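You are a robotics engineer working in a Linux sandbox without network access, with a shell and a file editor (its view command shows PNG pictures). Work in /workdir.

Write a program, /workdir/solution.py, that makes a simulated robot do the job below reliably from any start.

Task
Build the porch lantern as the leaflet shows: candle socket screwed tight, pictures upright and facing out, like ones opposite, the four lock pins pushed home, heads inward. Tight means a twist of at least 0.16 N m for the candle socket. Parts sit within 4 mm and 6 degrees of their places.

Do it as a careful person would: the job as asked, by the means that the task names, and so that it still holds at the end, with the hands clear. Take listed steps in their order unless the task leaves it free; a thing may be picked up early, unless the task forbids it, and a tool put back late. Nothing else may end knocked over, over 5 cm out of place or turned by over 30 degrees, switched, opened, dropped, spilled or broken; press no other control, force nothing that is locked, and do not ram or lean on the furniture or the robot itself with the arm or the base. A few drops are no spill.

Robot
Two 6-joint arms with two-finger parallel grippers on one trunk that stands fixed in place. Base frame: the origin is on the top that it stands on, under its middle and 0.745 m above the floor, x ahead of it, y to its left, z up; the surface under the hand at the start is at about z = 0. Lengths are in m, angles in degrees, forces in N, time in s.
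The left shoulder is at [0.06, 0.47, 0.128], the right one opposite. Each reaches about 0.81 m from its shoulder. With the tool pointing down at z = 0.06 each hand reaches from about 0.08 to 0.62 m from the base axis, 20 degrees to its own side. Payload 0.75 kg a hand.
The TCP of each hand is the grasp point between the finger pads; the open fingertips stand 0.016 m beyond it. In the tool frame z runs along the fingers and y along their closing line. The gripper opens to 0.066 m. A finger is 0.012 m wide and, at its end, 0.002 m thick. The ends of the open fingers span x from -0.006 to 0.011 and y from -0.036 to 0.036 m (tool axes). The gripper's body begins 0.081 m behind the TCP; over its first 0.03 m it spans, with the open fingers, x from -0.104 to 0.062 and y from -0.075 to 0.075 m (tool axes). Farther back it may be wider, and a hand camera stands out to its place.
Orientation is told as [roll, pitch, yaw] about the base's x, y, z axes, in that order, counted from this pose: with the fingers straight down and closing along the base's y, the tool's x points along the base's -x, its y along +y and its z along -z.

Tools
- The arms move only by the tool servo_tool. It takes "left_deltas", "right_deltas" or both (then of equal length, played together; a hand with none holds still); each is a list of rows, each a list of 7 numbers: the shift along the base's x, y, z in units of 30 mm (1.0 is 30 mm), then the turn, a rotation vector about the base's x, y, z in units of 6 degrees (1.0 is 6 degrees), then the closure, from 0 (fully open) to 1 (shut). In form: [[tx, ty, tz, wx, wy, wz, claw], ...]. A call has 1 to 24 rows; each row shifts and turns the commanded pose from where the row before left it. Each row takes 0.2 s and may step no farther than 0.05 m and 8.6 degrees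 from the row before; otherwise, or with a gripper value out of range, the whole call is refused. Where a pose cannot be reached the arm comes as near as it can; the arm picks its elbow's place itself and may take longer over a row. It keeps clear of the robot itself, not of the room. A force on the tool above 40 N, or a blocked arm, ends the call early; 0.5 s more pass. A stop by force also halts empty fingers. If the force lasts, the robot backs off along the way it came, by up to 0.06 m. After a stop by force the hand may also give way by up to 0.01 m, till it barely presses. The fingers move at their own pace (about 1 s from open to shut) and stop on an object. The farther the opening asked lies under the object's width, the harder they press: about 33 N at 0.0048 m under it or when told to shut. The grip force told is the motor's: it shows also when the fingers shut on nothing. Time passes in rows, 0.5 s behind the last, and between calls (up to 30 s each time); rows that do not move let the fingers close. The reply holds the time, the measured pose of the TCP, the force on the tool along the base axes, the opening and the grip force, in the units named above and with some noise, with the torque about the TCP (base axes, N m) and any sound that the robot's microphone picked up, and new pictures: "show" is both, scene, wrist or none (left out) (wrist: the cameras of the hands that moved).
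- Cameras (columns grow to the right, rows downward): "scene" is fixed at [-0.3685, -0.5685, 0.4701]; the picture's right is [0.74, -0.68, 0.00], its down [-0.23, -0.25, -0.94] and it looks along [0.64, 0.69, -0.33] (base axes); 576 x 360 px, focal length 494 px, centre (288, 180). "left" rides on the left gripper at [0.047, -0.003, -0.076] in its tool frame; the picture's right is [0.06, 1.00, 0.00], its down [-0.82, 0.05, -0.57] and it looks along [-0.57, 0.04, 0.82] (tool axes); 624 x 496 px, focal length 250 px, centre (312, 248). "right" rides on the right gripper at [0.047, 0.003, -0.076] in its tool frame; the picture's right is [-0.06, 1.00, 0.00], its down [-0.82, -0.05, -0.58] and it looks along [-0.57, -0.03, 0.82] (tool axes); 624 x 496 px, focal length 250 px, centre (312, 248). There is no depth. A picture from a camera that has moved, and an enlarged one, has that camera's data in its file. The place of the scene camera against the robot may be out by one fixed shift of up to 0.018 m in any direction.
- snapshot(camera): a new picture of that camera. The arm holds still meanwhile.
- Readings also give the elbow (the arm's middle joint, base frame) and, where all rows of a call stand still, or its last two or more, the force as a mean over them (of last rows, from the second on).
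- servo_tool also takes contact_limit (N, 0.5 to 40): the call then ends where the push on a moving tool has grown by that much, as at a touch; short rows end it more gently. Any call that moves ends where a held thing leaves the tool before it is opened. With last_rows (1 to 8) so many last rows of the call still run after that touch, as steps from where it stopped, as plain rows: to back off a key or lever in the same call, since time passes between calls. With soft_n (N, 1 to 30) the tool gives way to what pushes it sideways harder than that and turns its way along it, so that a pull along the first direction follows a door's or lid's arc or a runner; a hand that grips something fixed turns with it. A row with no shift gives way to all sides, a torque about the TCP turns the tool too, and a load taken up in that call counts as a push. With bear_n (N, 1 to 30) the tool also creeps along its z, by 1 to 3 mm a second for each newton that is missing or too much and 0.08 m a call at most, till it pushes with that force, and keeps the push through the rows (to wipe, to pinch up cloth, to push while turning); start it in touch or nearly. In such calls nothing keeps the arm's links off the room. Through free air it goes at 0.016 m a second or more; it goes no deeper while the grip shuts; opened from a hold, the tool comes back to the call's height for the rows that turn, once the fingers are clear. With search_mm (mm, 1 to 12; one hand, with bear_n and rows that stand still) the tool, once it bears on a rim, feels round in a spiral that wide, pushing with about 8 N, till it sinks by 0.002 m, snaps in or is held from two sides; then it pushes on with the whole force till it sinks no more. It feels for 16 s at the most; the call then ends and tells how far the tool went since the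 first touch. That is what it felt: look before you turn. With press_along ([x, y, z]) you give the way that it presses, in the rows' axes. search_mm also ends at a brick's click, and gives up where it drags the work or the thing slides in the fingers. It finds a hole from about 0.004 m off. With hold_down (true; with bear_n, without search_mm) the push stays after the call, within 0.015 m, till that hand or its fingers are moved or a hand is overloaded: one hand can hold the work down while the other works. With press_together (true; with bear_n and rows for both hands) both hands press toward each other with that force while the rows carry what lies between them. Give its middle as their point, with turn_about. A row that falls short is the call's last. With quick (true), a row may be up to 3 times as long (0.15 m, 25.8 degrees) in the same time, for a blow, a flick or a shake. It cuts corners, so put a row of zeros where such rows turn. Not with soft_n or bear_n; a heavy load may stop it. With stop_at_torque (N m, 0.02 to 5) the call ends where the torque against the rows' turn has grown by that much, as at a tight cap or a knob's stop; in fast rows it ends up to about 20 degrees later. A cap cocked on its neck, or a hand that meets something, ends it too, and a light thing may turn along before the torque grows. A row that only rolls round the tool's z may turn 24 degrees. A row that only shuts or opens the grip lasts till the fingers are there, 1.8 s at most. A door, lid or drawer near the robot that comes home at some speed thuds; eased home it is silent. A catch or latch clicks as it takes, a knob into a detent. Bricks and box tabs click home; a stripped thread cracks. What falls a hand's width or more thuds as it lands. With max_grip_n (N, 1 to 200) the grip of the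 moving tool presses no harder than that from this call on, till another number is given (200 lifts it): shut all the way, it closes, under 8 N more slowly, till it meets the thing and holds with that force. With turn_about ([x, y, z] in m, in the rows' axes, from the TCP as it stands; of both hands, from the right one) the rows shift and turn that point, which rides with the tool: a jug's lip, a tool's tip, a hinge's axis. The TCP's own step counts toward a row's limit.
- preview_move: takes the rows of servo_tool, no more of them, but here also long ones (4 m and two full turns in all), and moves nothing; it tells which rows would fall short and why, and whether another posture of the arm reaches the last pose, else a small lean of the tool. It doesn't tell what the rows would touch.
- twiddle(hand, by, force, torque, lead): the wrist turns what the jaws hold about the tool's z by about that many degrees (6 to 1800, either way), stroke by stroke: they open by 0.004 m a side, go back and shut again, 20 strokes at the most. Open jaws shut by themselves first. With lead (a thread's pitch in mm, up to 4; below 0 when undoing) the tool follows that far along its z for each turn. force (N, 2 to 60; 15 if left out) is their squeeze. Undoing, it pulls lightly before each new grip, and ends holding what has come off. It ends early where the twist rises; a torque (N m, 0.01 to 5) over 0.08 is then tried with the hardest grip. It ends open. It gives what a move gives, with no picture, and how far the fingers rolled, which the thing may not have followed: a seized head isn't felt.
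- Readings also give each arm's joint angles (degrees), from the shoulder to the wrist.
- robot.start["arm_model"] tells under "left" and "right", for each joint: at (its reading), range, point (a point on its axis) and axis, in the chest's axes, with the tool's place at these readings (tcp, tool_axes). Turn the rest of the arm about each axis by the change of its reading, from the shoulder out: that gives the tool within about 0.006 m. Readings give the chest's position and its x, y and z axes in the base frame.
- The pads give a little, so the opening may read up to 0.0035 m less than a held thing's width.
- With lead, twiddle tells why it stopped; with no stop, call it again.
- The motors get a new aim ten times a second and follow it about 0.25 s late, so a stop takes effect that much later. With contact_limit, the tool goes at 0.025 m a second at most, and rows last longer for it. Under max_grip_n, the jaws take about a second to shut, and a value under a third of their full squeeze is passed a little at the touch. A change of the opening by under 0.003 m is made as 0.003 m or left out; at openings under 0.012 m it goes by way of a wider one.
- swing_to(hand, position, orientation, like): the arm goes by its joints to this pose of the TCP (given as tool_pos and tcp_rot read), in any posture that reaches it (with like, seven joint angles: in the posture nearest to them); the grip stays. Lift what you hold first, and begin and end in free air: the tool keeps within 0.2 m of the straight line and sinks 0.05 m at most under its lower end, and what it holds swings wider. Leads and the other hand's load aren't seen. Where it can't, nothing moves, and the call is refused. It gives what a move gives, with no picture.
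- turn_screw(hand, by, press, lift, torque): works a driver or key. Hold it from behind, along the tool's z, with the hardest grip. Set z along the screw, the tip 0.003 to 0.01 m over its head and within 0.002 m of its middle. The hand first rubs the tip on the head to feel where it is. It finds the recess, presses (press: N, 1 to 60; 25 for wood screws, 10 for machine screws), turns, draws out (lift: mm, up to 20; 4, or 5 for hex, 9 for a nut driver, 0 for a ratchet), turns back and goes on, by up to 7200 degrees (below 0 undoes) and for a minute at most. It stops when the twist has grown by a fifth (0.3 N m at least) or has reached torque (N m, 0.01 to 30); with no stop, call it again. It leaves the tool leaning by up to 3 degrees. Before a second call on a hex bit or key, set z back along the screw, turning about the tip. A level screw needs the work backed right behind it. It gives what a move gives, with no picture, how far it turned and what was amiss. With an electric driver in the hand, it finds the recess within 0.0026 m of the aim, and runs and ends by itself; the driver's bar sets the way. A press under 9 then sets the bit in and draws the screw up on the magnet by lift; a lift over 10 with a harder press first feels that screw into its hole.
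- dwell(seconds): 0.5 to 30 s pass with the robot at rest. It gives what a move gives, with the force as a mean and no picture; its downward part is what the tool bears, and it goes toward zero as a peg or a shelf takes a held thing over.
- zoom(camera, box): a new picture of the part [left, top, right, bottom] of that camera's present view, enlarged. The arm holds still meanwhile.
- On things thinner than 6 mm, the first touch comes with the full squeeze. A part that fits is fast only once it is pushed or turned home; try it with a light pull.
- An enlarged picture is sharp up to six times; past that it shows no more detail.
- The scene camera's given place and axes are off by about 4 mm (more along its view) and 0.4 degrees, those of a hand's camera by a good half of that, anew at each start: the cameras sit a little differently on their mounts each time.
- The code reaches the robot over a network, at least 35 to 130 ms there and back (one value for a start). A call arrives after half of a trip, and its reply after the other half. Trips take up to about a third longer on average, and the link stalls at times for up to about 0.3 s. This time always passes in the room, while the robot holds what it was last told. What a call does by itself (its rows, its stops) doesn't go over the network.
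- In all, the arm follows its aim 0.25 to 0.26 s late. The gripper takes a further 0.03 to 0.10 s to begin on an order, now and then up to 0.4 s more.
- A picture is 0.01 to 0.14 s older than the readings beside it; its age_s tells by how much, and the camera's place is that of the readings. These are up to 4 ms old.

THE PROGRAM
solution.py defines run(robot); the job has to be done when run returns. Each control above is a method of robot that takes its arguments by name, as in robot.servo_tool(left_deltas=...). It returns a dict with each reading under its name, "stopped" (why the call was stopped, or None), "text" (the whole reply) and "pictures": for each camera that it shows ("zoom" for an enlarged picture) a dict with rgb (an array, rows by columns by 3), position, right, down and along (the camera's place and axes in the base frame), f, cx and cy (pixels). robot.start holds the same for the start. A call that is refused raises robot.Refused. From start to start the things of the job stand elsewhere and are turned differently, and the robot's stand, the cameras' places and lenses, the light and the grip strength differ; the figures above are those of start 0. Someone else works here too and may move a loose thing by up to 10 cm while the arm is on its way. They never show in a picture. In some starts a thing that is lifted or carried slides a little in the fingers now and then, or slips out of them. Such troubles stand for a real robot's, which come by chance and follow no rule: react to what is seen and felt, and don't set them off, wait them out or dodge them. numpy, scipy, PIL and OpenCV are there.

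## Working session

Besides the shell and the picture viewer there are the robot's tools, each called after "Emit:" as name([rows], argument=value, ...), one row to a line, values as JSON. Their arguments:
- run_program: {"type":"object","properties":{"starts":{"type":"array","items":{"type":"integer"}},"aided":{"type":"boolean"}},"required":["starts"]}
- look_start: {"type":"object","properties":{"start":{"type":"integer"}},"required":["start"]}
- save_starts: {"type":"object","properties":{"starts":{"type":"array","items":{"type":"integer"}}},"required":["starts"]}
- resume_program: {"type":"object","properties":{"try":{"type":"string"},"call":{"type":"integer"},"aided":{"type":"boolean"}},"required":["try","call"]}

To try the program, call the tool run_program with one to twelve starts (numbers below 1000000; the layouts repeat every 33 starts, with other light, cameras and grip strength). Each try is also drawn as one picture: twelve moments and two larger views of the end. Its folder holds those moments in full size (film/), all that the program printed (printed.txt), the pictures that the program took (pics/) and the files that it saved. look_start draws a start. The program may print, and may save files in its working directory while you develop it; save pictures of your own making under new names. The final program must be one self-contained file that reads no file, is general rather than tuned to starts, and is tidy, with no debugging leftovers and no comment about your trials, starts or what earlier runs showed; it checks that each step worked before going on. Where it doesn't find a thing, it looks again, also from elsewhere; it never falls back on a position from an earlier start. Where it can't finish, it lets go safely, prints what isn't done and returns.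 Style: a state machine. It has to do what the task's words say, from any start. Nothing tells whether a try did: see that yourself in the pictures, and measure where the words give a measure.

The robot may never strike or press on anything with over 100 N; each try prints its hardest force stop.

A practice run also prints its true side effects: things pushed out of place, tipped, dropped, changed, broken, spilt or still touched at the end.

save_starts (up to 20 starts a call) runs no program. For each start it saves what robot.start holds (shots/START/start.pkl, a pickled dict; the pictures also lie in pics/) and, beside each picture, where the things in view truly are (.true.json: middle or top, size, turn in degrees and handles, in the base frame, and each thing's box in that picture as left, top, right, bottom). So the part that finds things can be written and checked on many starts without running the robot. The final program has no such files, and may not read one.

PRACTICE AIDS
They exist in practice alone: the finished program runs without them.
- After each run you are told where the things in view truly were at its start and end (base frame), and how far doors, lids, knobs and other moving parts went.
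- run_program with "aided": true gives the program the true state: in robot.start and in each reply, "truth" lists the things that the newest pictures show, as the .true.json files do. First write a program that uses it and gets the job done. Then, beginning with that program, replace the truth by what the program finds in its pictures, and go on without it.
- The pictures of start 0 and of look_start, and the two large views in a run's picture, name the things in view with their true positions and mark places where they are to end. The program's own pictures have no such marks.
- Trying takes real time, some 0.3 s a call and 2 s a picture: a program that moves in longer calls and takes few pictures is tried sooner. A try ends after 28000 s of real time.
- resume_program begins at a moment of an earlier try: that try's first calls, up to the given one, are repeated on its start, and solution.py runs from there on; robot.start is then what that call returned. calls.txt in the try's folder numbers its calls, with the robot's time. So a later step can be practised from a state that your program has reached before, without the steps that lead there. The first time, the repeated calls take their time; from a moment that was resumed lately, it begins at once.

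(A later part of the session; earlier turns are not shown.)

View /workdir/dev/a.png

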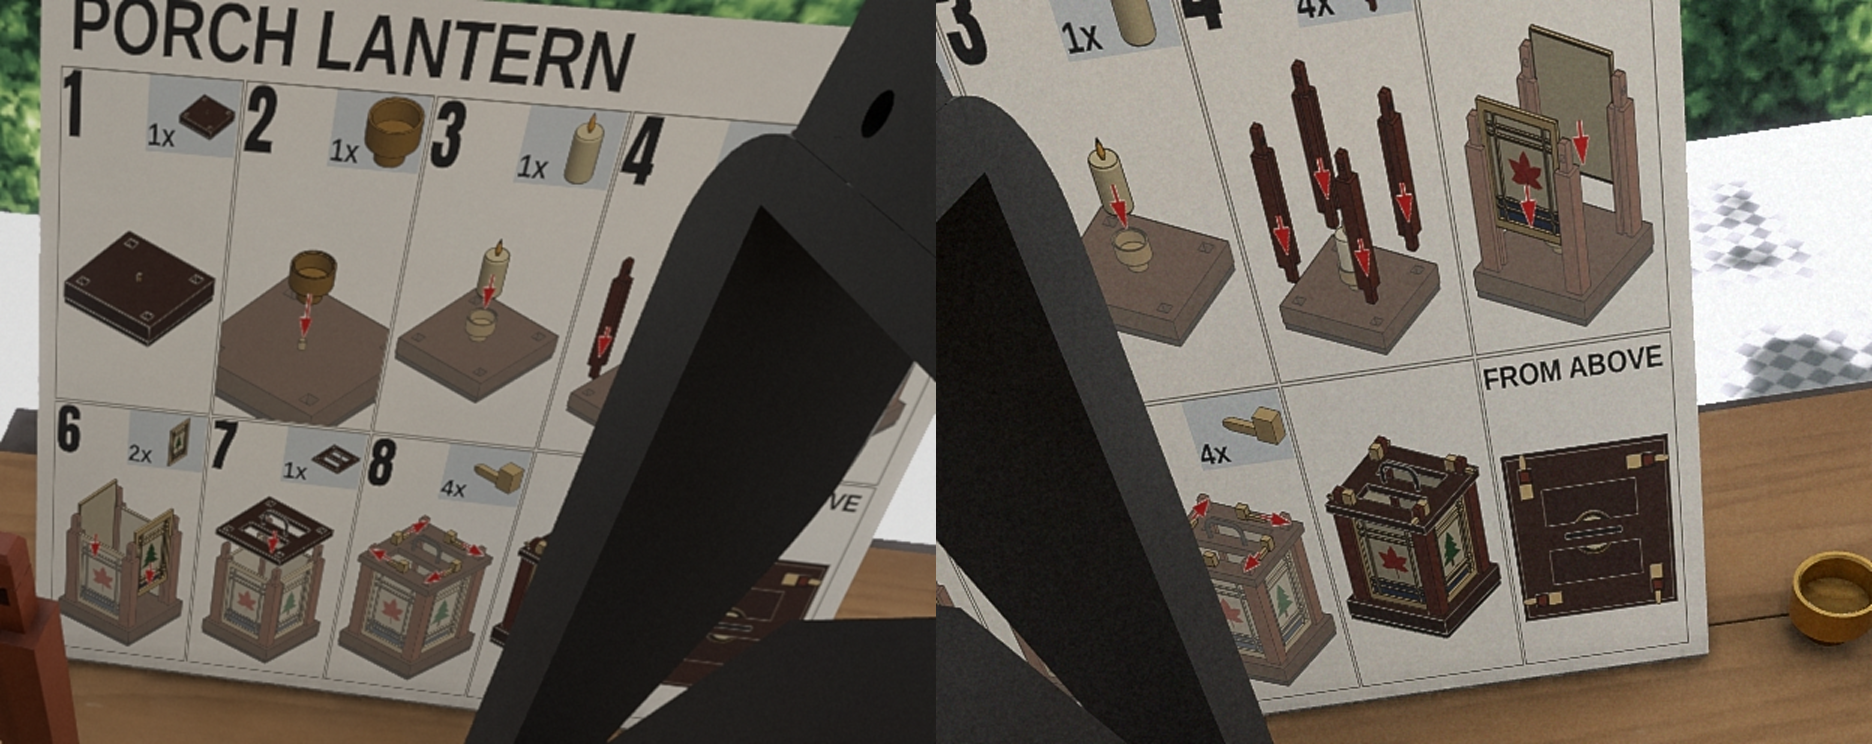

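```bash
cd /workdir; cat > dev/mont.py <<'E'
import sys,cv2,numpy as np
def mont(fs,out,cols=3,w=624,h=496):
    ims=[]
    for f in fs:
        im=cv2.imread(f) if isinstance(f,str) else f
        s=min(w/im.shape[1],h/im.shape[0])
        r=cv2.resize(im,None,fx=s,fy=s,interpolation=cv2.INTER_AREA if s<1 else cv2.INTER_CUBIC)
        t=np.zeros((h,w,3),np.uint8);t[:r.shape[0],:r.shape[1]]=r[:h,:w]
        if isinstance(f,str): cv2.putText(t,f.split('/')[-1][:-4],(3,14),0,.5,(0,255,255),1)
        ims.append(t)
    while len(ims)%cols: ims.append(np.zeros_like(ims[0]))
    cv2.imwrite(out,np.vstack([np.hstack(ims[i:i+cols]) for i in range(0,len(ims),cols)]))
if __name__=='__main__':
    cols=int(sys.argv[1]);w=int(sys.argv[2])
    mont(sys.argv[3:],'/workdir/dev/a.png',cols,w,int(w*496/624))
E
python3 dev/mont.py 3 624 runs/004_start0/pics/0{04,05,06,07,08,09}_zoom.png
```

```text
(no output)
```

View /workdir/dev/a.png

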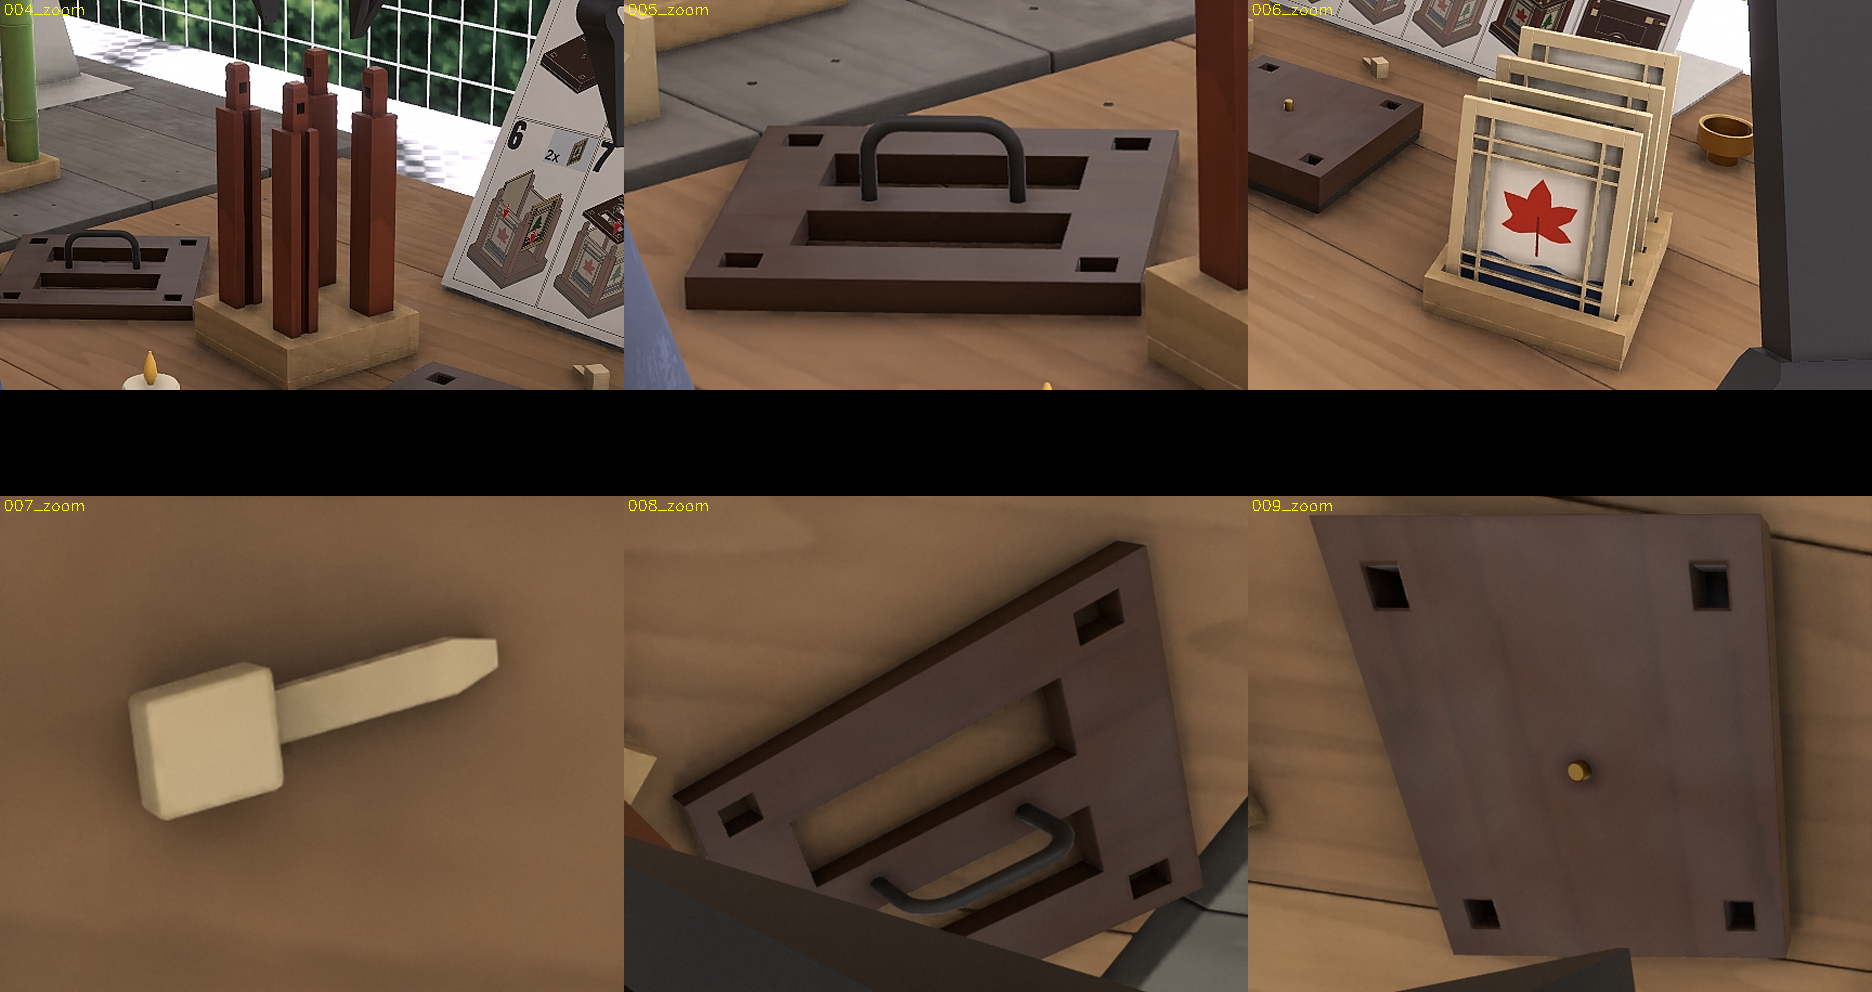

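```bash
cd /workdir
cat > solution.py <<'E'
import numpy as np
def run(robot):
    def sv(rows,tag,h='left',**k):
        r=robot.servo_tool(**{h+'_deltas':rows},**k)
        print(tag,round(r['time'],2),r[h+'_tool_pos'],r[h+'_tcp_rot'],r[h+'_wrist_force'],r[h+'_joint angles'],r['stopped'])
        return r
    Z=[0,0,0,0,0,0,0]
    r=sv([Z],'z'); print(r['text']); print(r.keys())
    sv([Z],'z')
    sv([[0,0,1,0,0,0,0]]*2,'up60')
    sv([Z],'z');sv([Z]*3,'z')
    for ax in range(3):
        for sg in (1,-1):
            for i in range(7):
                row=list(Z);row[ax]=sg/30
                sv([row],f'ax{ax} {sg}mm')
    for ax in (3,4,5):
        for sg in (1,-1):
            for i in range(4):
                row=list(Z);row[ax]=sg/6
                sv([row],f'ax{ax} {sg}deg')
    sv([[0,-1,0,0,0,0,0]]*3,'y-90')
    sv([Z]*3,'z')
    r=robot.dwell(seconds=3);print(r['text'])
    print(robot.preview_move(left_deltas=[[0,-10,0,0,0,0,0],[10,0,0,0,0,0,0]]))
E
```

```text
(no output)
```

Emit:
run_program(starts=[0])

```text
start 0: the program ran to its end; ended at 60 s after 75 calls; force stops 0; side effects: none; picture: runs/005_start0/film.png
truly, at the start (base frame, m): lantern base middle [0.323, 0.031, 0.021], turned -172.0 degrees; battery candle middle [0.212, 0.184, 0.037], turned -67.0 degrees; grooved post middle [0.375, 0.288, 0.105], turned -97.0 degrees; grooved post middle [0.439, 0.279, 0.105], turned -7.0 degrees; lock pin middle [0.278, 0.213, 0.008], turned -67.0 degrees; grooved post middle [0.367, 0.223, 0.105], turned -97.0 degrees; lock pin middle [0.135, -0.042, 0.008], turned -109.0 degrees; grooved post middle [0.431, 0.215, 0.105], turned -7.0 degrees; lock pin middle [0.498, 0.079, 0.008], turned -117.0 degrees; maple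 panel middle [0.253, -0.234, 0.078], turned -73.0 degrees; pine panel middle [0.288, -0.223, 0.078], turned -73.0 degrees; maple panel middle [0.379, -0.196, 0.078], turned -73.0 degrees; pine panel middle [0.33, -0.211, 0.078], turned -73.0 degrees; lantern frame middle [0.376, 0.449, 0.022], turned 135.0 degrees; candle socket middle [0.563, -0.222, 0.015], turned 157.0 degrees; panel holder middle [0.313, -0.216, 0.013], turned -73.0 degrees
truly, at the end (base frame, m): lantern base middle [0.323, 0.031, 0.021], turned -172.0 degrees; battery candle middle [0.212, 0.184, 0.037], turned -67.0 degrees; grooved post middle [0.375, 0.288, 0.105], turned -97.0 degrees; grooved post middle [0.439, 0.279, 0.105], turned -7.0 degrees; lock pin middle [0.278, 0.213, 0.008], turned -67.0 degrees; grooved post middle [0.367, 0.223, 0.105], turned -97.0 degrees; lock pin middle [0.135, -0.042, 0.008], turned -109.0 degrees; grooved post middle [0.431, 0.215, 0.105], turned -7.0 degrees; lock pin middle [0.498, 0.079, 0.008], turned -117.0 degrees; maple panel middle [0.253, -0.234, 0.078], turned -73.0 degrees; pine panel middle [0.288, -0.223, 0.078], turned -73.0 degrees; maple panel middle [0.379, -0.196, 0.078], turned -73.0 degrees; pine panel middle [0.33, -0.211, 0.078], turned -73.0 degrees; lantern frame middle [0.376, 0.449, 0.022], turned 135.0 degrees; candle socket middle [0.563, -0.222, 0.015], turned 157.0 degrees; panel holder middle [0.313, -0.216, 0.013], turned -73.0 degrees
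8.6, 50.6] None
ax4 -1deg 47.8 [0.3233, 0.1494, 0.3258] [1.3, 1.1, 0.0] [12.5, -15.3, 12.1] [50.6, 18.4, 0.0, 45.6, 0.0, 117.7, 50.5] None
ax5 1deg 48.5 [0.3229, 0.1494, 0.3258] [1.2, 1.0, 0.6] [11.7, -14.5, 11.6] [50.6, 18.2, 0.0, 45.9, 0.1, 117.5, 51.2] None
ax5 1deg 49.3 [0.3229, 0.1501, 0.3258] [1.4, 1.0, 1.6] [3.0, -3.8, -0.8] [50.6, 18.2, 0.0, 45.9, -0.1, 117.7, 52.1] None
ax5 1deg 50.0 [0.3228, 0.1497, 0.3259] [1.3, 1.0, 2.6] [9.6, -12.7, 9.1] [50.6, 18.2, 0.0, 45.9, 0.0, 117.5, 53.2] None
ax5 1deg 50.8 [0.3232, 0.1499, 0.326] [1.4, 0.8, 3.6] [2.3, -2.6, -1.3] [50.7, 18.2, 0.0, 45.9, -0.2, 117.5, 54.2] None
ax5 -1deg 51.7 [0.3222, 0.15, 0.3263] [1.4, 0.9, 3.3] [1.7, -2.5, -2.3] [50.7, 18.1, 0.0, 45.9, 0.0, 117.7, 53.9] None
ax5 -1deg 52.5 [0.3221, 0.1497, 0.3263] [1.3, 1.0, 2.4] [10.5, -12.5, 9.6] [50.7, 18.1, 0.0, 45.9, 0.1, 117.6, 53.1] None
ax5 -1deg 53.2 [0.3221, 0.1506, 0.3264] [1.4, 0.8, 1.0] [11.8, -14.8, 12.4] [50.7, 17.9, 0.0, 46.3, -0.2, 117.4, 51.5] None
ax5 -1deg 54.0 [0.3216, 0.1506, 0.3266] [1.3, 1.0, 0.1] [3.8, -5.4, 0.9] [50.7, 17.9, 0.0, 46.2, -0.1, 117.5, 50.7] None
y-90 54.9 [0.3194, 0.1122, 0.3347] [0.3, 0.2, -0.1] [3.3, -3.5, 6.5] [54.1, 29.4, 0.0, 25.1, 0.0, 125.9, 53.9] None
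z 56.1 [0.3197, 0.1118, 0.3337] [0.4, 0.3, -0.1] [4.2, -4.6, 6.1] [54.1, 29.4, 0.0, 25.3, 0.0, 125.8, 53.9] None
time: 59.6
left_tool_pos: [0.3197, 0.1116, 0.3332]
left_tcp_rot: [0.5, 0.3, -0.2]
left_wrist_force: [3.6, -2.9, 5.7]
left_mean force: [2.71, -3.63, 5.85]
left_ft_torque: [0.22, 0.08, 0.04]
left_grip_width: 0.066
left_gripper_force: 0.2
left_joint angles: [54.1, 29.4, 0.0, 25.4, 0.0, 125.8, 53.9]
left_elbow: [0.1769, 0.309, 0.3601]
right_tool_pos: [0.3405, -0.0946, 0.2362]
right_tcp_rot: [-1.0, 0.5, 0.3]
right_wrist_force: [0.2, 0.2, 0.1]
right_mean force: [0.15, -0.18, 0.07]
right_ft_torque: [0.01, 0.02, -0.04]
right_grip_width: 0.066
right_gripper_force: 0.0
right_joint angles: [53.3, 24.4, 0.0, 54.2, -0.2, 102.5, 52.9]
right_elbow: [0.1672, -0.327, 0.377]
chest position: [-0.0001, -0.0, 0.128]
chest axes: [[1.0, 0.0, 0.0], [0.0, 1.0, 0.0], [0.0, 0.0, 1.0]]
{'stopped': None, 'text': 'left hand would fall short: row 1, 2 (row 1: joint 5 at its end (1 is at the shoulder); short by 0.297 m and 0.0 degrees; no clear posture reaches the last pose from here)', 'left hand would fall short': 'row 1, 2 (row 1: joint 5 at its end (1 is at the shoulder); short by 0.297 m and 0.0 degrees; no clear posture reaches the last pose from here)', 'pictures': {}}
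```

```bash
cd /workdir; grep -E '^(z|up|ax|dict)' runs/005_start0/printed.txt | head -62 | cut -c1-330 | sed 's/ None//; s/, / /g'
```

```text
z 0.8 [0.3191 0.1525 0.2708] [0.8 0.5 -0.2] [-3.8 5.1 -4.0] [50.8 11.8 0.0 66.5 -0.1 102.7 50.6]
dict_keys(['stopped' 'text' 'time' 'left_tool_pos' 'left_tcp_rot' 'left_wrist_force' 'left_mean force' 'left_ft_torque' 'left_grip_width' 'left_gripper_force' 'left_joint angles' 'left_elbow' 'right_tool_pos' 'right_tcp_rot' 'right_wrist_force' 'right_mean force' 'right_ft_torque' 'right_grip_width' 'right_grip
z 1.5 [0.3191 0.1525 0.2708] [0.8 0.5 -0.2] [-3.2 5.8 -4.1] [50.8 11.8 0.0 66.5 -0.1 102.7 50.6]
up60 2.5 [0.3195 0.1519 0.3315] [0.7 0.4 -0.2] [-8.6 10.2 -10.8] [50.9 17.0 0.0 46.5 -0.1 117.3 50.6]
z 3.2 [0.3198 0.1516 0.3319] [0.8 0.4 -0.2] [-9.5 11.3 -11.9] [50.9 17.3 0.0 46.0 -0.1 117.6 50.6]
z 4.3 [0.3198 0.1516 0.332] [0.7 0.4 -0.2] [-8.8 10.5 -11.5] [50.9 17.3 0.0 46.0 -0.1 117.6 50.6]
ax0 1mm 5.1 [0.3198 0.1514 0.3321] [0.7 0.4 -0.2] [-7.7 10.9 -11.6] [50.9 17.3 0.0 46.0 -0.1 117.6 50.6]
ax0 1mm 5.8 [0.3199 0.1513 0.3324] [0.8 0.4 -0.2] [-10.1 12.7 -12.4] [50.9 17.4 0.0 45.7 -0.1 117.8 50.6]
ax0 1mm 6.6 [0.3208 0.1509 0.3325] [0.8 0.4 -0.3] [-8.8 11.3 -11.1] [50.8 17.8 0.0 45.1 -0.1 118.0 50.4]
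ax0 1mm 7.3 [0.3211 0.151 0.3325] [0.7 0.4 -0.3] [-6.6 5.7 -4.8] [50.8 17.8 0.0 45.1 -0.1 118.0 50.4]
ax0 1mm 8.1 [0.3221 0.1506 0.3316] [0.8 0.5 -0.3] [-10.0 11.8 -12.0] [50.7 18.0 0.0 44.9 -0.1 118.0 50.3]
ax0 1mm 8.8 [0.3242 0.151 0.3323] [0.8 0.4 -0.2] [-10.1 12.1 -11.0] [50.4 18.3 0.0 44.4 -0.1 118.2 50.1]
ax0 1mm 9.6 [0.3255 0.1519 0.3321] [0.7 0.4 -0.2] [-4.6 5.4 -4.0] [50.2 18.3 0.0 44.4 -0.1 118.2 49.9]
ax0 -1mm 10.3 [0.3256 0.1518 0.3321] [0.7 0.4 -0.2] [-5.5 6.9 -5.6] [50.2 18.3 0.0 44.4 -0.1 118.2 49.9]
ax0 -1mm 11.1 [0.3256 0.1518 0.3321] [0.7 0.4 -0.2] [1.1 -1.7 1.4] [50.2 18.3 0.0 44.4 -0.1 118.2 49.9]
ax0 -1mm 11.8 [0.3257 0.1519 0.3296] [1.0 0.6 -0.1] [7.3 -8.6 9.6] [50.2 18.3 0.0 45.0 -0.1 117.9 50.0]
ax0 -1mm 12.6 [0.3256 0.1519 0.3295] [1.0 0.6 -0.1] [5.8 -6.4 7.1] [50.2 18.3 0.0 45.0 -0.1 117.9 50.0]
ax0 -1mm 13.3 [0.3247 0.1512 0.3295] [1.0 0.6 -0.1] [5.9 -6.5 5.0] [50.4 18.3 0.0 45.0 -0.2 117.9 50.1]
ax0 -1mm 14.1 [0.3236 0.1507 0.3284] [1.2 0.8 -0.1] [10.5 -11.0 10.6] [50.5 18.2 0.0 45.3 -0.2 117.9 50.3]
ax0 -1mm 14.8 [0.3234 0.1507 0.3253] [1.5 1.0 -0.1] [12.6 -14.1 12.0] [50.6 18.2 0.0 46.0 -0.2 117.7 50.3]
ax1 1mm 15.6 [0.3231 0.151 0.3253] [1.5 1.0 -0.1] [12.3 -14.3 11.7] [50.6 18.1 0.0 46.2 -0.2 117.6 50.3]
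ax1 1mm 16.3 [0.3229 0.1512 0.3253] [1.5 1.0 -0.1] [11.9 -14.8 11.2] [50.6 18.0 0.0 46.3 -0.2 117.6 50.3]
ax1 1mm 17.1 [0.3222 0.1516 0.3253] [1.5 1.0 -0.1] [11.7 -14.2 12.1] [50.6 17.8 0.0 46.6 -0.2 117.4 50.3]
ax1 1mm 17.8 [0.3217 0.1521 0.3252] [1.5 1.0 -0.1] [11.8 -14.5 13.1] [50.6 17.6 0.0 47.0 -0.2 117.3 50.3]
ax1 1mm 18.6 [0.3215 0.1529 0.3256] [1.5 1.0 -0.2] [11.6 -14.6 11.8] [50.6 17.4 0.0 47.2 -0.2 117.2 50.2]
ax1 1mm 19.3 [0.3206 0.1536 0.3263] [1.5 1.0 -0.2] [11.3 -14.8 12.0] [50.6 17.1 0.0 47.5 -0.2 117.2 50.2]
ax1 1mm 20.0 [0.3201 0.1553 0.3262] [1.5 1.0 -0.2] [9.2 -12.3 9.2] [50.5 16.6 0.0 48.3 -0.2 116.9 50.1]
ax1 -1mm 20.8 [0.3201 0.1554 0.3263] [1.4 1.0 -0.2] [5.4 -4.9 1.6] [50.5 16.5 0.0 48.3 -0.2 116.9 50.1]
ax1 -1mm 21.5 [0.3201 0.1554 0.3266] [1.4 0.9 -0.2] [-3.4 4.3 -7.2] [50.5 16.6 0.0 48.3 -0.2 116.9 50.1]
ax1 -1mm 22.3 [0.3203 0.1554 0.3278] [1.2 0.8 -0.1] [-4.3 6.1 -9.2] [50.5 16.6 0.0 48.0 -0.2 116.9 50.2]
ax1 -1mm 23.0 [0.3203 0.1551 0.3285] [1.1 0.7 -0.1] [-5.0 5.0 -9.6] [50.5 16.6 0.0 47.9 -0.2 116.9 50.2]
ax1 -1mm 23.8 [0.3202 0.1549 0.3304] [0.9 0.5 -0.1] [-7.1 10.4 -11.1] [50.6 16.6 0.0 47.4 -0.2 117.0 50.3]
ax1 -1mm 24.5 [0.3202 0.1544 0.3319] [0.8 0.4 -0.1] [-8.9 12.0 -12.0] [50.6 16.7 0.0 47.0 -0.2 117.2 50.3]
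ax1 -1mm 25.3 [0.32 0.154 0.3315] [0.8 0.4 -0.1] [-8.1 10.9 -10.6] [50.6 16.7 0.0 46.9 -0.2 117.2 50.4]
ax2 1mm 26.0 [0.3197 0.1536 0.3317] [0.8 0.4 -0.1] [-7.5 8.2 -9.0] [50.7 16.7 0.0 46.9 -0.2 117.2 50.5]
ax2 1mm 26.8 [0.3191 0.1542 0.3329] [0.8 0.4 -0.1] [-8.6 11.2 -12.5] [50.7 16.8 0.0 46.6 -0.2 117.5 50.5]
ax2 1mm 27.5 [0.3194 0.1531 0.3348] [0.7 0.4 -0.1] [-9.3 12.0 -11.6] [50.8 17.2 0.0 45.5 -0.2 118.1 50.5]
ax2 1mm 28.3 [0.32 0.1525 0.3351] [0.8 0.4 -0.1] [-9.5 12.0 -12.1] [50.8 17.5 0.0 45.0 -0.2 118.3 50.5]
ax2 1mm 29.0 [0.3195 0.1524 0.336] [0.8 0.4 -0.1] [-9.4 11.3 -12.6] [50.8 17.6 0.0 44.6 -0.2 118.7 50.5]
ax2 1mm 29.8 [0.3192 0.1529 0.3374] [0.8 0.4 -0.1] [-9.6 12.8 -12.3] [50.8 17.7 0.0 44.1 -0.2 119.0 50.5]
ax2 1mm 30.5 [0.3196 0.1519 0.339] [0.8 0.4 -0.1] [-9.1 12.7 -12.3] [50.9 18.2 0.0 43.0 -0.2 119.6 50.6]
ax2 -1mm 31.3 [0.3195 0.1519 0.339] [0.8 0.4 -0.1] [-2.3 1.7 -1.9] [50.9 18.2 0.0 43.0 -0.2 119.6 50.6]
ax2 -1mm 32.0 [0.3198 0.1516 0.3386] [0.7 0.3 -0.1] [4.8 -5.5 8.3] [50.9 18.2 0.0 43.1 -0.2 119.5 50.6]
ax2 -1mm 32.8 [0.3206 0.1504 0.3341] [0.9 0.5 -0.1] [6.3 -8.7 8.7] [50.9 18.2 0.0 44.2 -0.2 118.7 50.6]
ax2 -1mm 33.5 [0.321 0.1502 0.3313] [1.1 0.7 -0.1] [9.7 -10.6 10.3] [50.9 18.2 0.0 44.8 -0.2 118.4 50.6]
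ax2 -1mm 34.2 [0.3211 0.1497 0.3283] [1.3 0.8 -0.1] [11.0 -12.5 12.7] [50.9 18.1 0.0 45.4 -0.2 118.0 50.6]
ax2 -1mm 35.0 [0.3212 0.1495 0.3279] [1.4 0.8 -0.1] [10.6 -12.3 11.3] [50.9 18.1 0.0 45.6 -0.2 117.9 50.6]
ax2 -1mm 35.7 [0.3213 0.1496 0.3279] [1.4 0.8 -0.1] [4.6 -4.6 2.8] [50.9 18.1 0.0 45.7 -0.2 117.9 50.6]
ax3 1deg 36.5 [0.3203 0.151 0.3281] [1.7 1.0 -0.1] [-5.3 7.1 -10.5] [50.9 18.1 0.0 45.5 -0.3 118.4 50.6]
ax3 1deg 37.2 [0.3196 0.1523 0.3311] [2.6 0.7 0.0] [-9.5 10.5 -11.7] [51.3 18.5 0.0 44.2 -1.2 119.7 50.6]
ax3 1deg 38.0 [0.3192 0.1521 0.3309] [3.3 0.5 -0.1] [-9.4 11.8 -12.0] [51.6 19.0 0.0 43.7 -1.8 120.3 50.6]
ax3 1deg 38.7 [0.3195 0.152 0.3306] [4.5 0.5 0.1] [-9.1 12.4 -12.5] [51.9 20.0 0.0 42.1 -2.7 121.7 50.6]
ax3 -1deg 39.5 [0.3199 0.1501 0.3293] [4.1 0.5 -0.1] [8.1 -9.2 9.6] [52.0 20.0 0.0 42.5 -2.5 121.1 50.6]
ax3 -1deg 40.2 [0.3206 0.1482 0.3246] [3.6 0.8 -0.2] [11.7 -15.5 11.8] [51.7 19.6 0.0 44.1 -1.7 119.7 50.6]
ax3 -1deg 41.0 [0.3209 0.1482 0.3254] [2.7 0.8 -0.3] [11.4 -15.5 12.7] [51.5 19.0 0.0 44.7 -1.2 118.8 50.6]
ax3 -1deg 41.7 [0.3208 0.1484 0.3252] [1.4 0.8 -0.4] [11.0 -14.2 11.9] [51.1 18.0 0.0 46.4 -0.2 117.3 50.5]
ax4 1deg 42.5 [0.3195 0.1502 0.3267] [1.2 1.7 -0.4] [-4.5 4.9 -8.4] [50.7 17.9 0.0 46.2 0.7 117.9 50.5]
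ax4 1deg 43.3 [0.3184 0.1516 0.332] [0.5 2.1 -0.4] [-7.3 9.5 -9.6] [50.3 18.0 0.0 44.9 1.5 118.9 50.5]
ax4 1deg 44.1 [0.3183 0.1523 0.3315] [0.5 3.3 -0.2] [-10.8 10.8 -12.9] [49.8 18.5 0.0 44.3 2.6 119.8 50.8]
ax4 1deg 44.8 [0.3182 0.1514 0.3318] [0.9 4.3 -0.3] [-9.2 10.2 -11.6] [49.6 19.7 0.0 42.4 3.2 121.4 50.8]
ax4 -1deg 45.6 [0.3206 0.1516 0.3314] [0.8 3.8 -0.1] [6.3 -7.3 8.1] [49.6 19.6 0.0 42.5 2.8 120.9 50.8]
ax4 -1deg 46.3 [0.3235 0.1498 0.3268] [1.2 2.9 0.2] [11.6 -14.4 11.3] [49.8 19.6 0.0 43.6 1.7 119.6 50.8]
```

```bash
cd /workdir; python3 - <<'E'
import sys; sys.path.insert(0,'dev')
from mont import mont
import cv2
mont([cv2.imread(f'shots/{s}/pics/000_left.png') for s in range(1,25)],'dev/a.png',6,312,248)
E
```

```text
(no output)
```

View /workdir/dev/a.png

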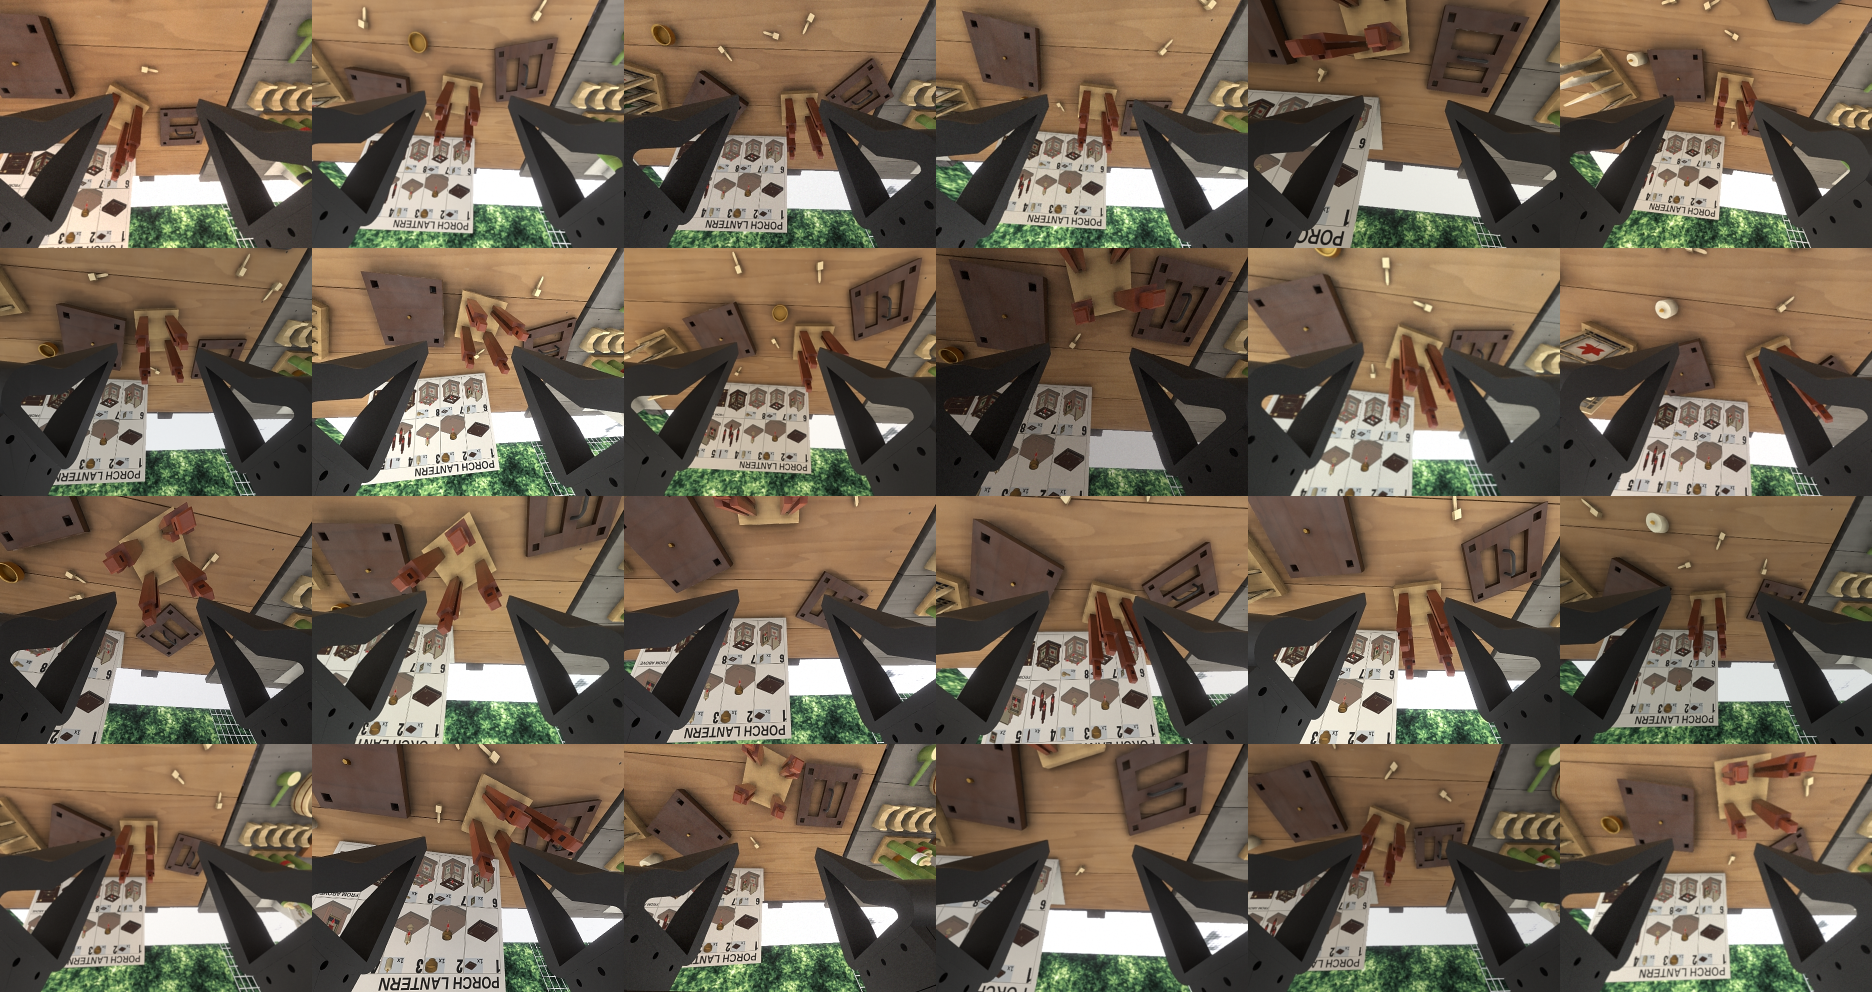

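```bash
cd /workdir; cat > dev/kin.py <<'E'
import numpy as np
from scipy.spatial.transform import Rotation as Rot
def rx(a): c,s=np.cos(a),np.sin(a); return np.array([[1,0,0],[0,c,-s],[0,s,c]])
def ry(a): c,s=np.cos(a),np.sin(a); return np.array([[c,0,s],[0,1,0],[-s,0,c]])
def rz(a): c,s=np.cos(a),np.sin(a); return np.array([[c,-s,0],[s,c,0],[0,0,1]])
def pose(R=None,p=(0,0,0)):
    T=np.eye(4); T[:3,3]=p
    if R is not None: T[:3,:3]=R
    return T
def inv(T): return pose(T[:3,:3].T,-T[:3,:3].T@T[:3,3])
def rv(R): return Rot.from_matrix(R[:3,:3]).as_rotvec()
def ex(v): return Rot.from_rotvec(v).as_matrix()
DOWN=np.diag([-1.,1,-1])
SIDE={'left':-1,'right':1}
UP=np.array([.06,0,.3]);FORE=.3;HAND=.1997
LO=np.radians([-175,-104,2,-175,-105,-175]);HI=np.radians([175,70,178,175,126,175])
def shoulder(h): return np.array([.06,-.47*SIDE[h],.128])
def read_pose(r,h): return pose(Rot.from_euler('xyz',r[h+'_tcp_rot'],degrees=True).as_matrix()@DOWN,r[h+'_tool_pos'])
def read_q(r,h):
    j=np.radians(r[h+'_joint angles']);s=SIDE[h]
    return np.array([s*j[0],j[1],j[3],s*j[4],j[5],s*j[6]])
def chain(h,q):
    p0=shoulder(h);R1=rz(q[0]);R2=R1@ry(q[1]);p1=p0+R2@UP;R3=R2@ry(q[2]);p2=p1+R3[:,2]*FORE
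    R4=R3@rz(q[3]);R5=R4@ry(q[4]);R6=R5@rz(q[5]);p3=p2+R6[:,2]*HAND
    return pose(R6,p3),np.array([p0,p0,p1,p2,p2,p2]),np.array([R1[:,2],R1[:,1],R1[:,1],R3[:,2],R4[:,1],R5[:,2]])
def fk(h,q): return chain(h,q)[0]
def jac(h,q):
    T,P,A=chain(h,q); return np.vstack([np.cross(A,T[:3,3]-P).T,A.T])
def ik(h,T,flip=False):
    w=T[:3,3]-HAND*T[:3,2]-shoulder(h);az=np.arctan2(w[1],w[0]);r=np.hypot(w[0],w[1]);d=np.linalg.norm(w)
    L=np.linalg.norm(UP);off=np.arctan2(UP[0],UP[2])
    c=(d*d-L*L-FORE**2)/(2*L*FORE)
    if abs(c)>1: return None
    b=np.arccos(c);a=np.arctan2(r,w[2])-np.arctan2(FORE*np.sin(b),L+FORE*np.cos(b))
    q2=a-off;q3=b+off
    M=(rz(az)@ry(q2+q3)).T@T[:3,:3];s=-1 if flip else 1
    return np.array([az,q2,q3,np.arctan2(s*M[1,2],s*M[0,2]),s*np.arccos(np.clip(M[2,2],-1,1)),np.arctan2(s*M[2,1],-s*M[2,0])])
E
python3 - <<'E'
import sys,pickle,json; sys.path.insert(0,'/workdir/dev')
from kin import *
np.set_printoptions(precision=4,suppress=True,linewidth=200)
for s in range(0,33):
    st=pickle.load(open(f'/workdir/shots/{s}/start.pkl','rb'))
    o=[]
    for h in('left','right'):
        T=read_pose(st,h);q=read_q(st,h)
        p=st['pictures'][h];C=pose(np.array([p['right'],p['down'],p['along']]).T,p['position'])
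        o.append((np.abs(np.degrees(ik(h,T)-q)).max().round(2),(inv(T)@C)[:3,3],p['f']))
    b=[t for t in json.load(open(f'/workdir/shots/{s}/pics/000_left.true.json'))['things']+json.load(open(f'/workdir/shots/{s}/pics/000_scene.true.json'))['things'] if t['name']=='lantern base'][0]
    if s<8 or s%5==0: print(s,o,st['arm_model']['left']['point'][1],st['chest position'],b['centre'],b['yaw'])
print((inv(T)@C))
E
```

```text
0 [(np.float64(0.31), array([ 0.0461, -0.0025, -0.0763]), 250.5), (np.float64(0.09), array([ 0.0472,  0.0027, -0.0747]), 250.5)] [0.06, 0.47, 0.0] [-0.0001, -0.0, 0.128] [0.323, 0.031, 0.021] -172.0
1 [(np.float64(0.15), array([ 0.0464, -0.0025, -0.0763]), 250.5), (np.float64(0.09), array([ 0.0472,  0.0028, -0.0747]), 250.5)] [0.06, 0.47, 0.0] [-0.0002, 0.0001, 0.1279] [0.319, 0.095, 0.021] 90.0
2 [(np.float64(0.2), array([ 0.0469, -0.0027, -0.0758]), 250.5), (np.float64(0.07), array([ 0.0472,  0.0027, -0.0746]), 250.5)] [0.06, 0.47, 0.0] [0.0, 0.0, 0.1279] [0.434, 0.019, 0.021] -98.0
3 [(np.float64(0.13), array([ 0.0477, -0.0032, -0.0761]), 250.5), (np.float64(0.24), array([ 0.0468,  0.0029, -0.075 ]), 250.5)] [0.06, 0.47, 0.0] [0.0001, -0.0, 0.128] [0.454, 0.06, 0.021] -40.0
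4 [(np.float64(0.17), array([ 0.0461, -0.0032, -0.076 ]), 250.5), (np.float64(0.14), array([ 0.0471,  0.003 , -0.0748]), 250.5)] [0.06, 0.47, 0.0] [0.0002, -0.0001, 0.1281] [0.315, 0.049, 0.021] 171.0
5 [(np.float64(0.2), array([ 0.0459, -0.0027, -0.0766]), 250.5), (np.float64(0.28), array([ 0.0471,  0.0028, -0.0744]), 250.5)] [0.06, 0.47, 0.0] [-0.0001, -0.0, 0.1281] [0.356, -0.011, 0.021] -178.0
6 [(np.float64(0.17), array([ 0.0469, -0.0035, -0.0762]), 250.5), (np.float64(0.14), array([ 0.047,  0.003, -0.075]), 250.5)] [0.06, 0.47, 0.0] [0.0, 0.0, 0.1281] [0.338, 0.174, 0.021] 97.0
7 [(np.float64(0.21), array([ 0.0465, -0.0025, -0.0763]), 250.5), (np.float64(0.17), array([ 0.0472,  0.0027, -0.0751]), 250.5)] [0.06, 0.47, 0.0] [-0.0, -0.0001, 0.128] [0.393, 0.055, 0.021] -100.0
10 [(np.float64(0.08), array([ 0.0464, -0.0024, -0.0757]), 250.5), (np.float64(0.19), array([ 0.047 ,  0.0027, -0.0749]), 250.5)] [0.06, 0.47, 0.0] [0.0, 0.0001, 0.1282] [0.33, 0.089, 0.021] 175.0
15 [(np.float64(0.16), array([ 0.0476, -0.003 , -0.0759]), 250.5), (np.float64(0.14), array([ 0.0469,  0.0027, -0.0749]), 250.5)] [0.06, 0.47, 0.0] [0.0002, 0.0, 0.1279] [0.325, 0.034, 0.021] 113.0
20 [(np.float64(0.23), array([ 0.0474, -0.0029, -0.0762]), 250.5), (np.float64(0.26), array([ 0.0469,  0.0029, -0.0746]), 250.5)] [0.06, 0.47, 0.0] [-0.0, 0.0002, 0.1281] [0.318, 0.022, 0.021] 88.0
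25 [(np.float64(0.21), array([ 0.0467, -0.0036, -0.0764]), 250.5), (np.float64(0.35), array([ 0.0472,  0.0031, -0.0747]), 250.5)] [0.06, 0.47, 0.0] [0.0001, 0.0001, 0.1281] [0.199, 0.129, 0.021] 40.0
30 [(np.float64(0.1), array([ 0.0466, -0.0031, -0.0758]), 250.5), (np.float64(0.11), array([ 0.0472,  0.0029, -0.0751]), 250.5)] [0.06, 0.47, 0.0] [-0.0, 0.0002, 0.1278] [0.28, -0.036, 0.021] -3.0
[[-0.0593 -0.8159 -0.5751  0.0473]
 [ 0.9983 -0.0484 -0.0343  0.0027]
 [ 0.0002 -0.5761  0.8174 -0.0748]
 [ 0.      0.      0.      1.    ]]
```

```bash
cd /workdir; cat > dev/exlib.py <<'E'
import pickle
np.set_printoptions(precision=4,suppress=True,linewidth=200)
def unit(v): v=np.asarray(v,float); return v/np.linalg.norm(v)
def aim(direction,spin=0.0,ref=None):
    z=unit(direction)
    x=np.array(ref,float) if ref is not None else np.array([0,0,-1.])
    x=unit(x-z*(x@z)); return np.array([x,np.cross(z,x),z]).T@rz(np.radians(spin))
def dirv(az,tilt):
    a,t=np.radians([az,tilt]); return np.array([np.cos(a)*np.sin(t),np.sin(a)*np.sin(t),-np.cos(t)])
def tool(az,tilt,spin=0.0):
    return rz(np.radians(az))@ry(-np.radians(tilt))@DOWN@rz(np.radians(spin))
class X:
    def __init__(s,robot):
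        s.r=robot;s.last=robot.start;s.cmd={h:read_pose(robot.start,h) for h in SIDE};s.claw={'left':0.,'right':0.};s.log=[]
    def call(s,name,tag='',**k):
        r=getattr(s.r,name)(**k)
        if 'left_tool_pos' in r: s.last=r
        s.log.append(dict(name=name,tag=tag,args=k,reply={a:b for a,b in r.items() if a!='pictures'},last={a:b for a,b in s.last.items() if a not in('pictures','arm_model')},cmd={h:c.copy() for h,c in s.cmd.items()},pics={c:{a:b for a,b in p.items() if a!='rgb'} for c,p in r['pictures'].items()}))
        if r['stopped']: print('STOP',tag,r['stopped'])
        return r
    def path(s,h,Ts,tag='',**k):
        rows=[]
        for T in Ts:
            c=s.cmd[h];rows.append([*((T[:3,3]-c[:3,3])/.03),*(rv(T[:3,:3]@c[:3,:3].T)/np.radians(6)),s.claw[h]]);s.cmd[h]=T
        rows=[[float(v) for v in r] for r in rows]
        for i in range(0,len(rows),24):
            r=s.call('servo_tool',tag,**{h+'_deltas':rows[i:i+24]},**k)
            if r['stopped']: s.cmd[h]=read_pose(r,h);break
        return r
    def ok(s,h,T):
        q=ik(h,T); return q is not None and (q>LO+.02).all() and (q<HI-.02).all() and q[2]>.35
    def goto(s,h,T,tag='',**k):
        if not s.ok(h,T): print('unreachable',tag,h,T[:3,3],ik(h,T)); return None
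        a,b=ik(h,s.cmd[h]),ik(h,T)
        for n in range(1,200):
            Ts=[fk(h,a+(b-a)*i/n) for i in range(n+1)]
            if all(np.linalg.norm(u[:3,3]-v[:3,3])<.04 and np.linalg.norm(rv(u[:3,:3].T@v[:3,:3]))<.14 for u,v in zip(Ts,Ts[1:])): break
        return s.path(h,Ts[1:]+[Ts[-1]]*2,tag,**k)
    def line(s,h,T,step=.02,tag='',still=1,**k):
        c=s.cmd[h];d=T[:3,3]-c[:3,3];w=rv(T[:3,:3]@c[:3,:3].T)
        n=max(1,int(np.ceil(max(np.linalg.norm(d)/step,np.linalg.norm(w)/.12))))
        return s.path(h,[pose(ex(w*i/n)@c[:3,:3],c[:3,3]+d*i/n) for i in range(1,n+1)]+[T]*still,tag,**k)
    def grip(s,h,claw,**k):
        s.claw[h]=claw; return s.path(h,[s.cmd[h]]*2,'grip',**k)
    def snap(s,h,tag=''): return s.call('snapshot',tag,camera=h)
    def zoom(s,h,u,v,z,tag=''):
        W,H=(576,360) if h=='scene' else (624,496);w,hh=W/z,H/z
        l=float(np.clip(u-w/2,0,W-w));t=float(np.clip(v-hh/2,0,H-hh))
        return s.call('zoom',tag,camera=h,box=[l,t,l+w,t+hh])
    def save(s): pickle.dump(s.log,open('log.pkl','wb'))
E
cat > dev/e1.py <<'E'
def run(robot):
    x=X(robot)
    B=np.array([.323,.031,.03])
    try:
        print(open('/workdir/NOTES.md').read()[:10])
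    except Exception as e: print(e)
    x.goto('right',pose(tool(0,10),[.3,-.42,.25]))
    for h,views in (('left',[(-60,15,0,.2),(-60,15,60,.2),(-60,15,-60,.2),(-60,15,120,.2),(-60,15,160,.2),(-60,15,-120,.2),(-60,35,0,.2),(-60,60,0,.2),(-30,45,0,.18),(0,45,0,.18),(0,45,60,.18),(-90,30,0,.2),(-120,25,0,.22),(-60,15,0,.2),(-60,5,0,.14),(-60,15,0,.2)]),
                    ('right',[(60,15,0,.2),(60,15,60,.2),(60,15,-60,.2),(60,15,120,.2),(60,15,-160,.2),(60,15,-120,.2),(60,35,0,.2),(60,50,0,.2),(30,45,0,.18),(0,45,0,.18),(0,45,60,.18),(90,30,0,.2),(120,25,0,.22),(60,15,0,.2),(60,5,0,.14),(60,15,0,.2)])):
        for az,t,sp,d in views:
            R=tool(az,t,sp)
            r=x.goto(h,pose(R,B-R[:,2]*d),f'{az} {t} {sp}')
            if r is None: continue
            x.snap(h,'base')
            print(h,az,t,sp,(read_pose(r,h)[:3,3]-x.cmd[h][:3,3])*1e3,np.degrees(read_q(r,h)-ik(h,x.cmd[h])).round(2))
        x.zoom(h,312,130,2,'basez')
        x.goto(h,pose(tool(0,10),[.25,-.42*SIDE[h],.3]))
    x.save()
E
cat dev/kin.py dev/exlib.py dev/e1.py > solution.py
```

```text
(no output)
```

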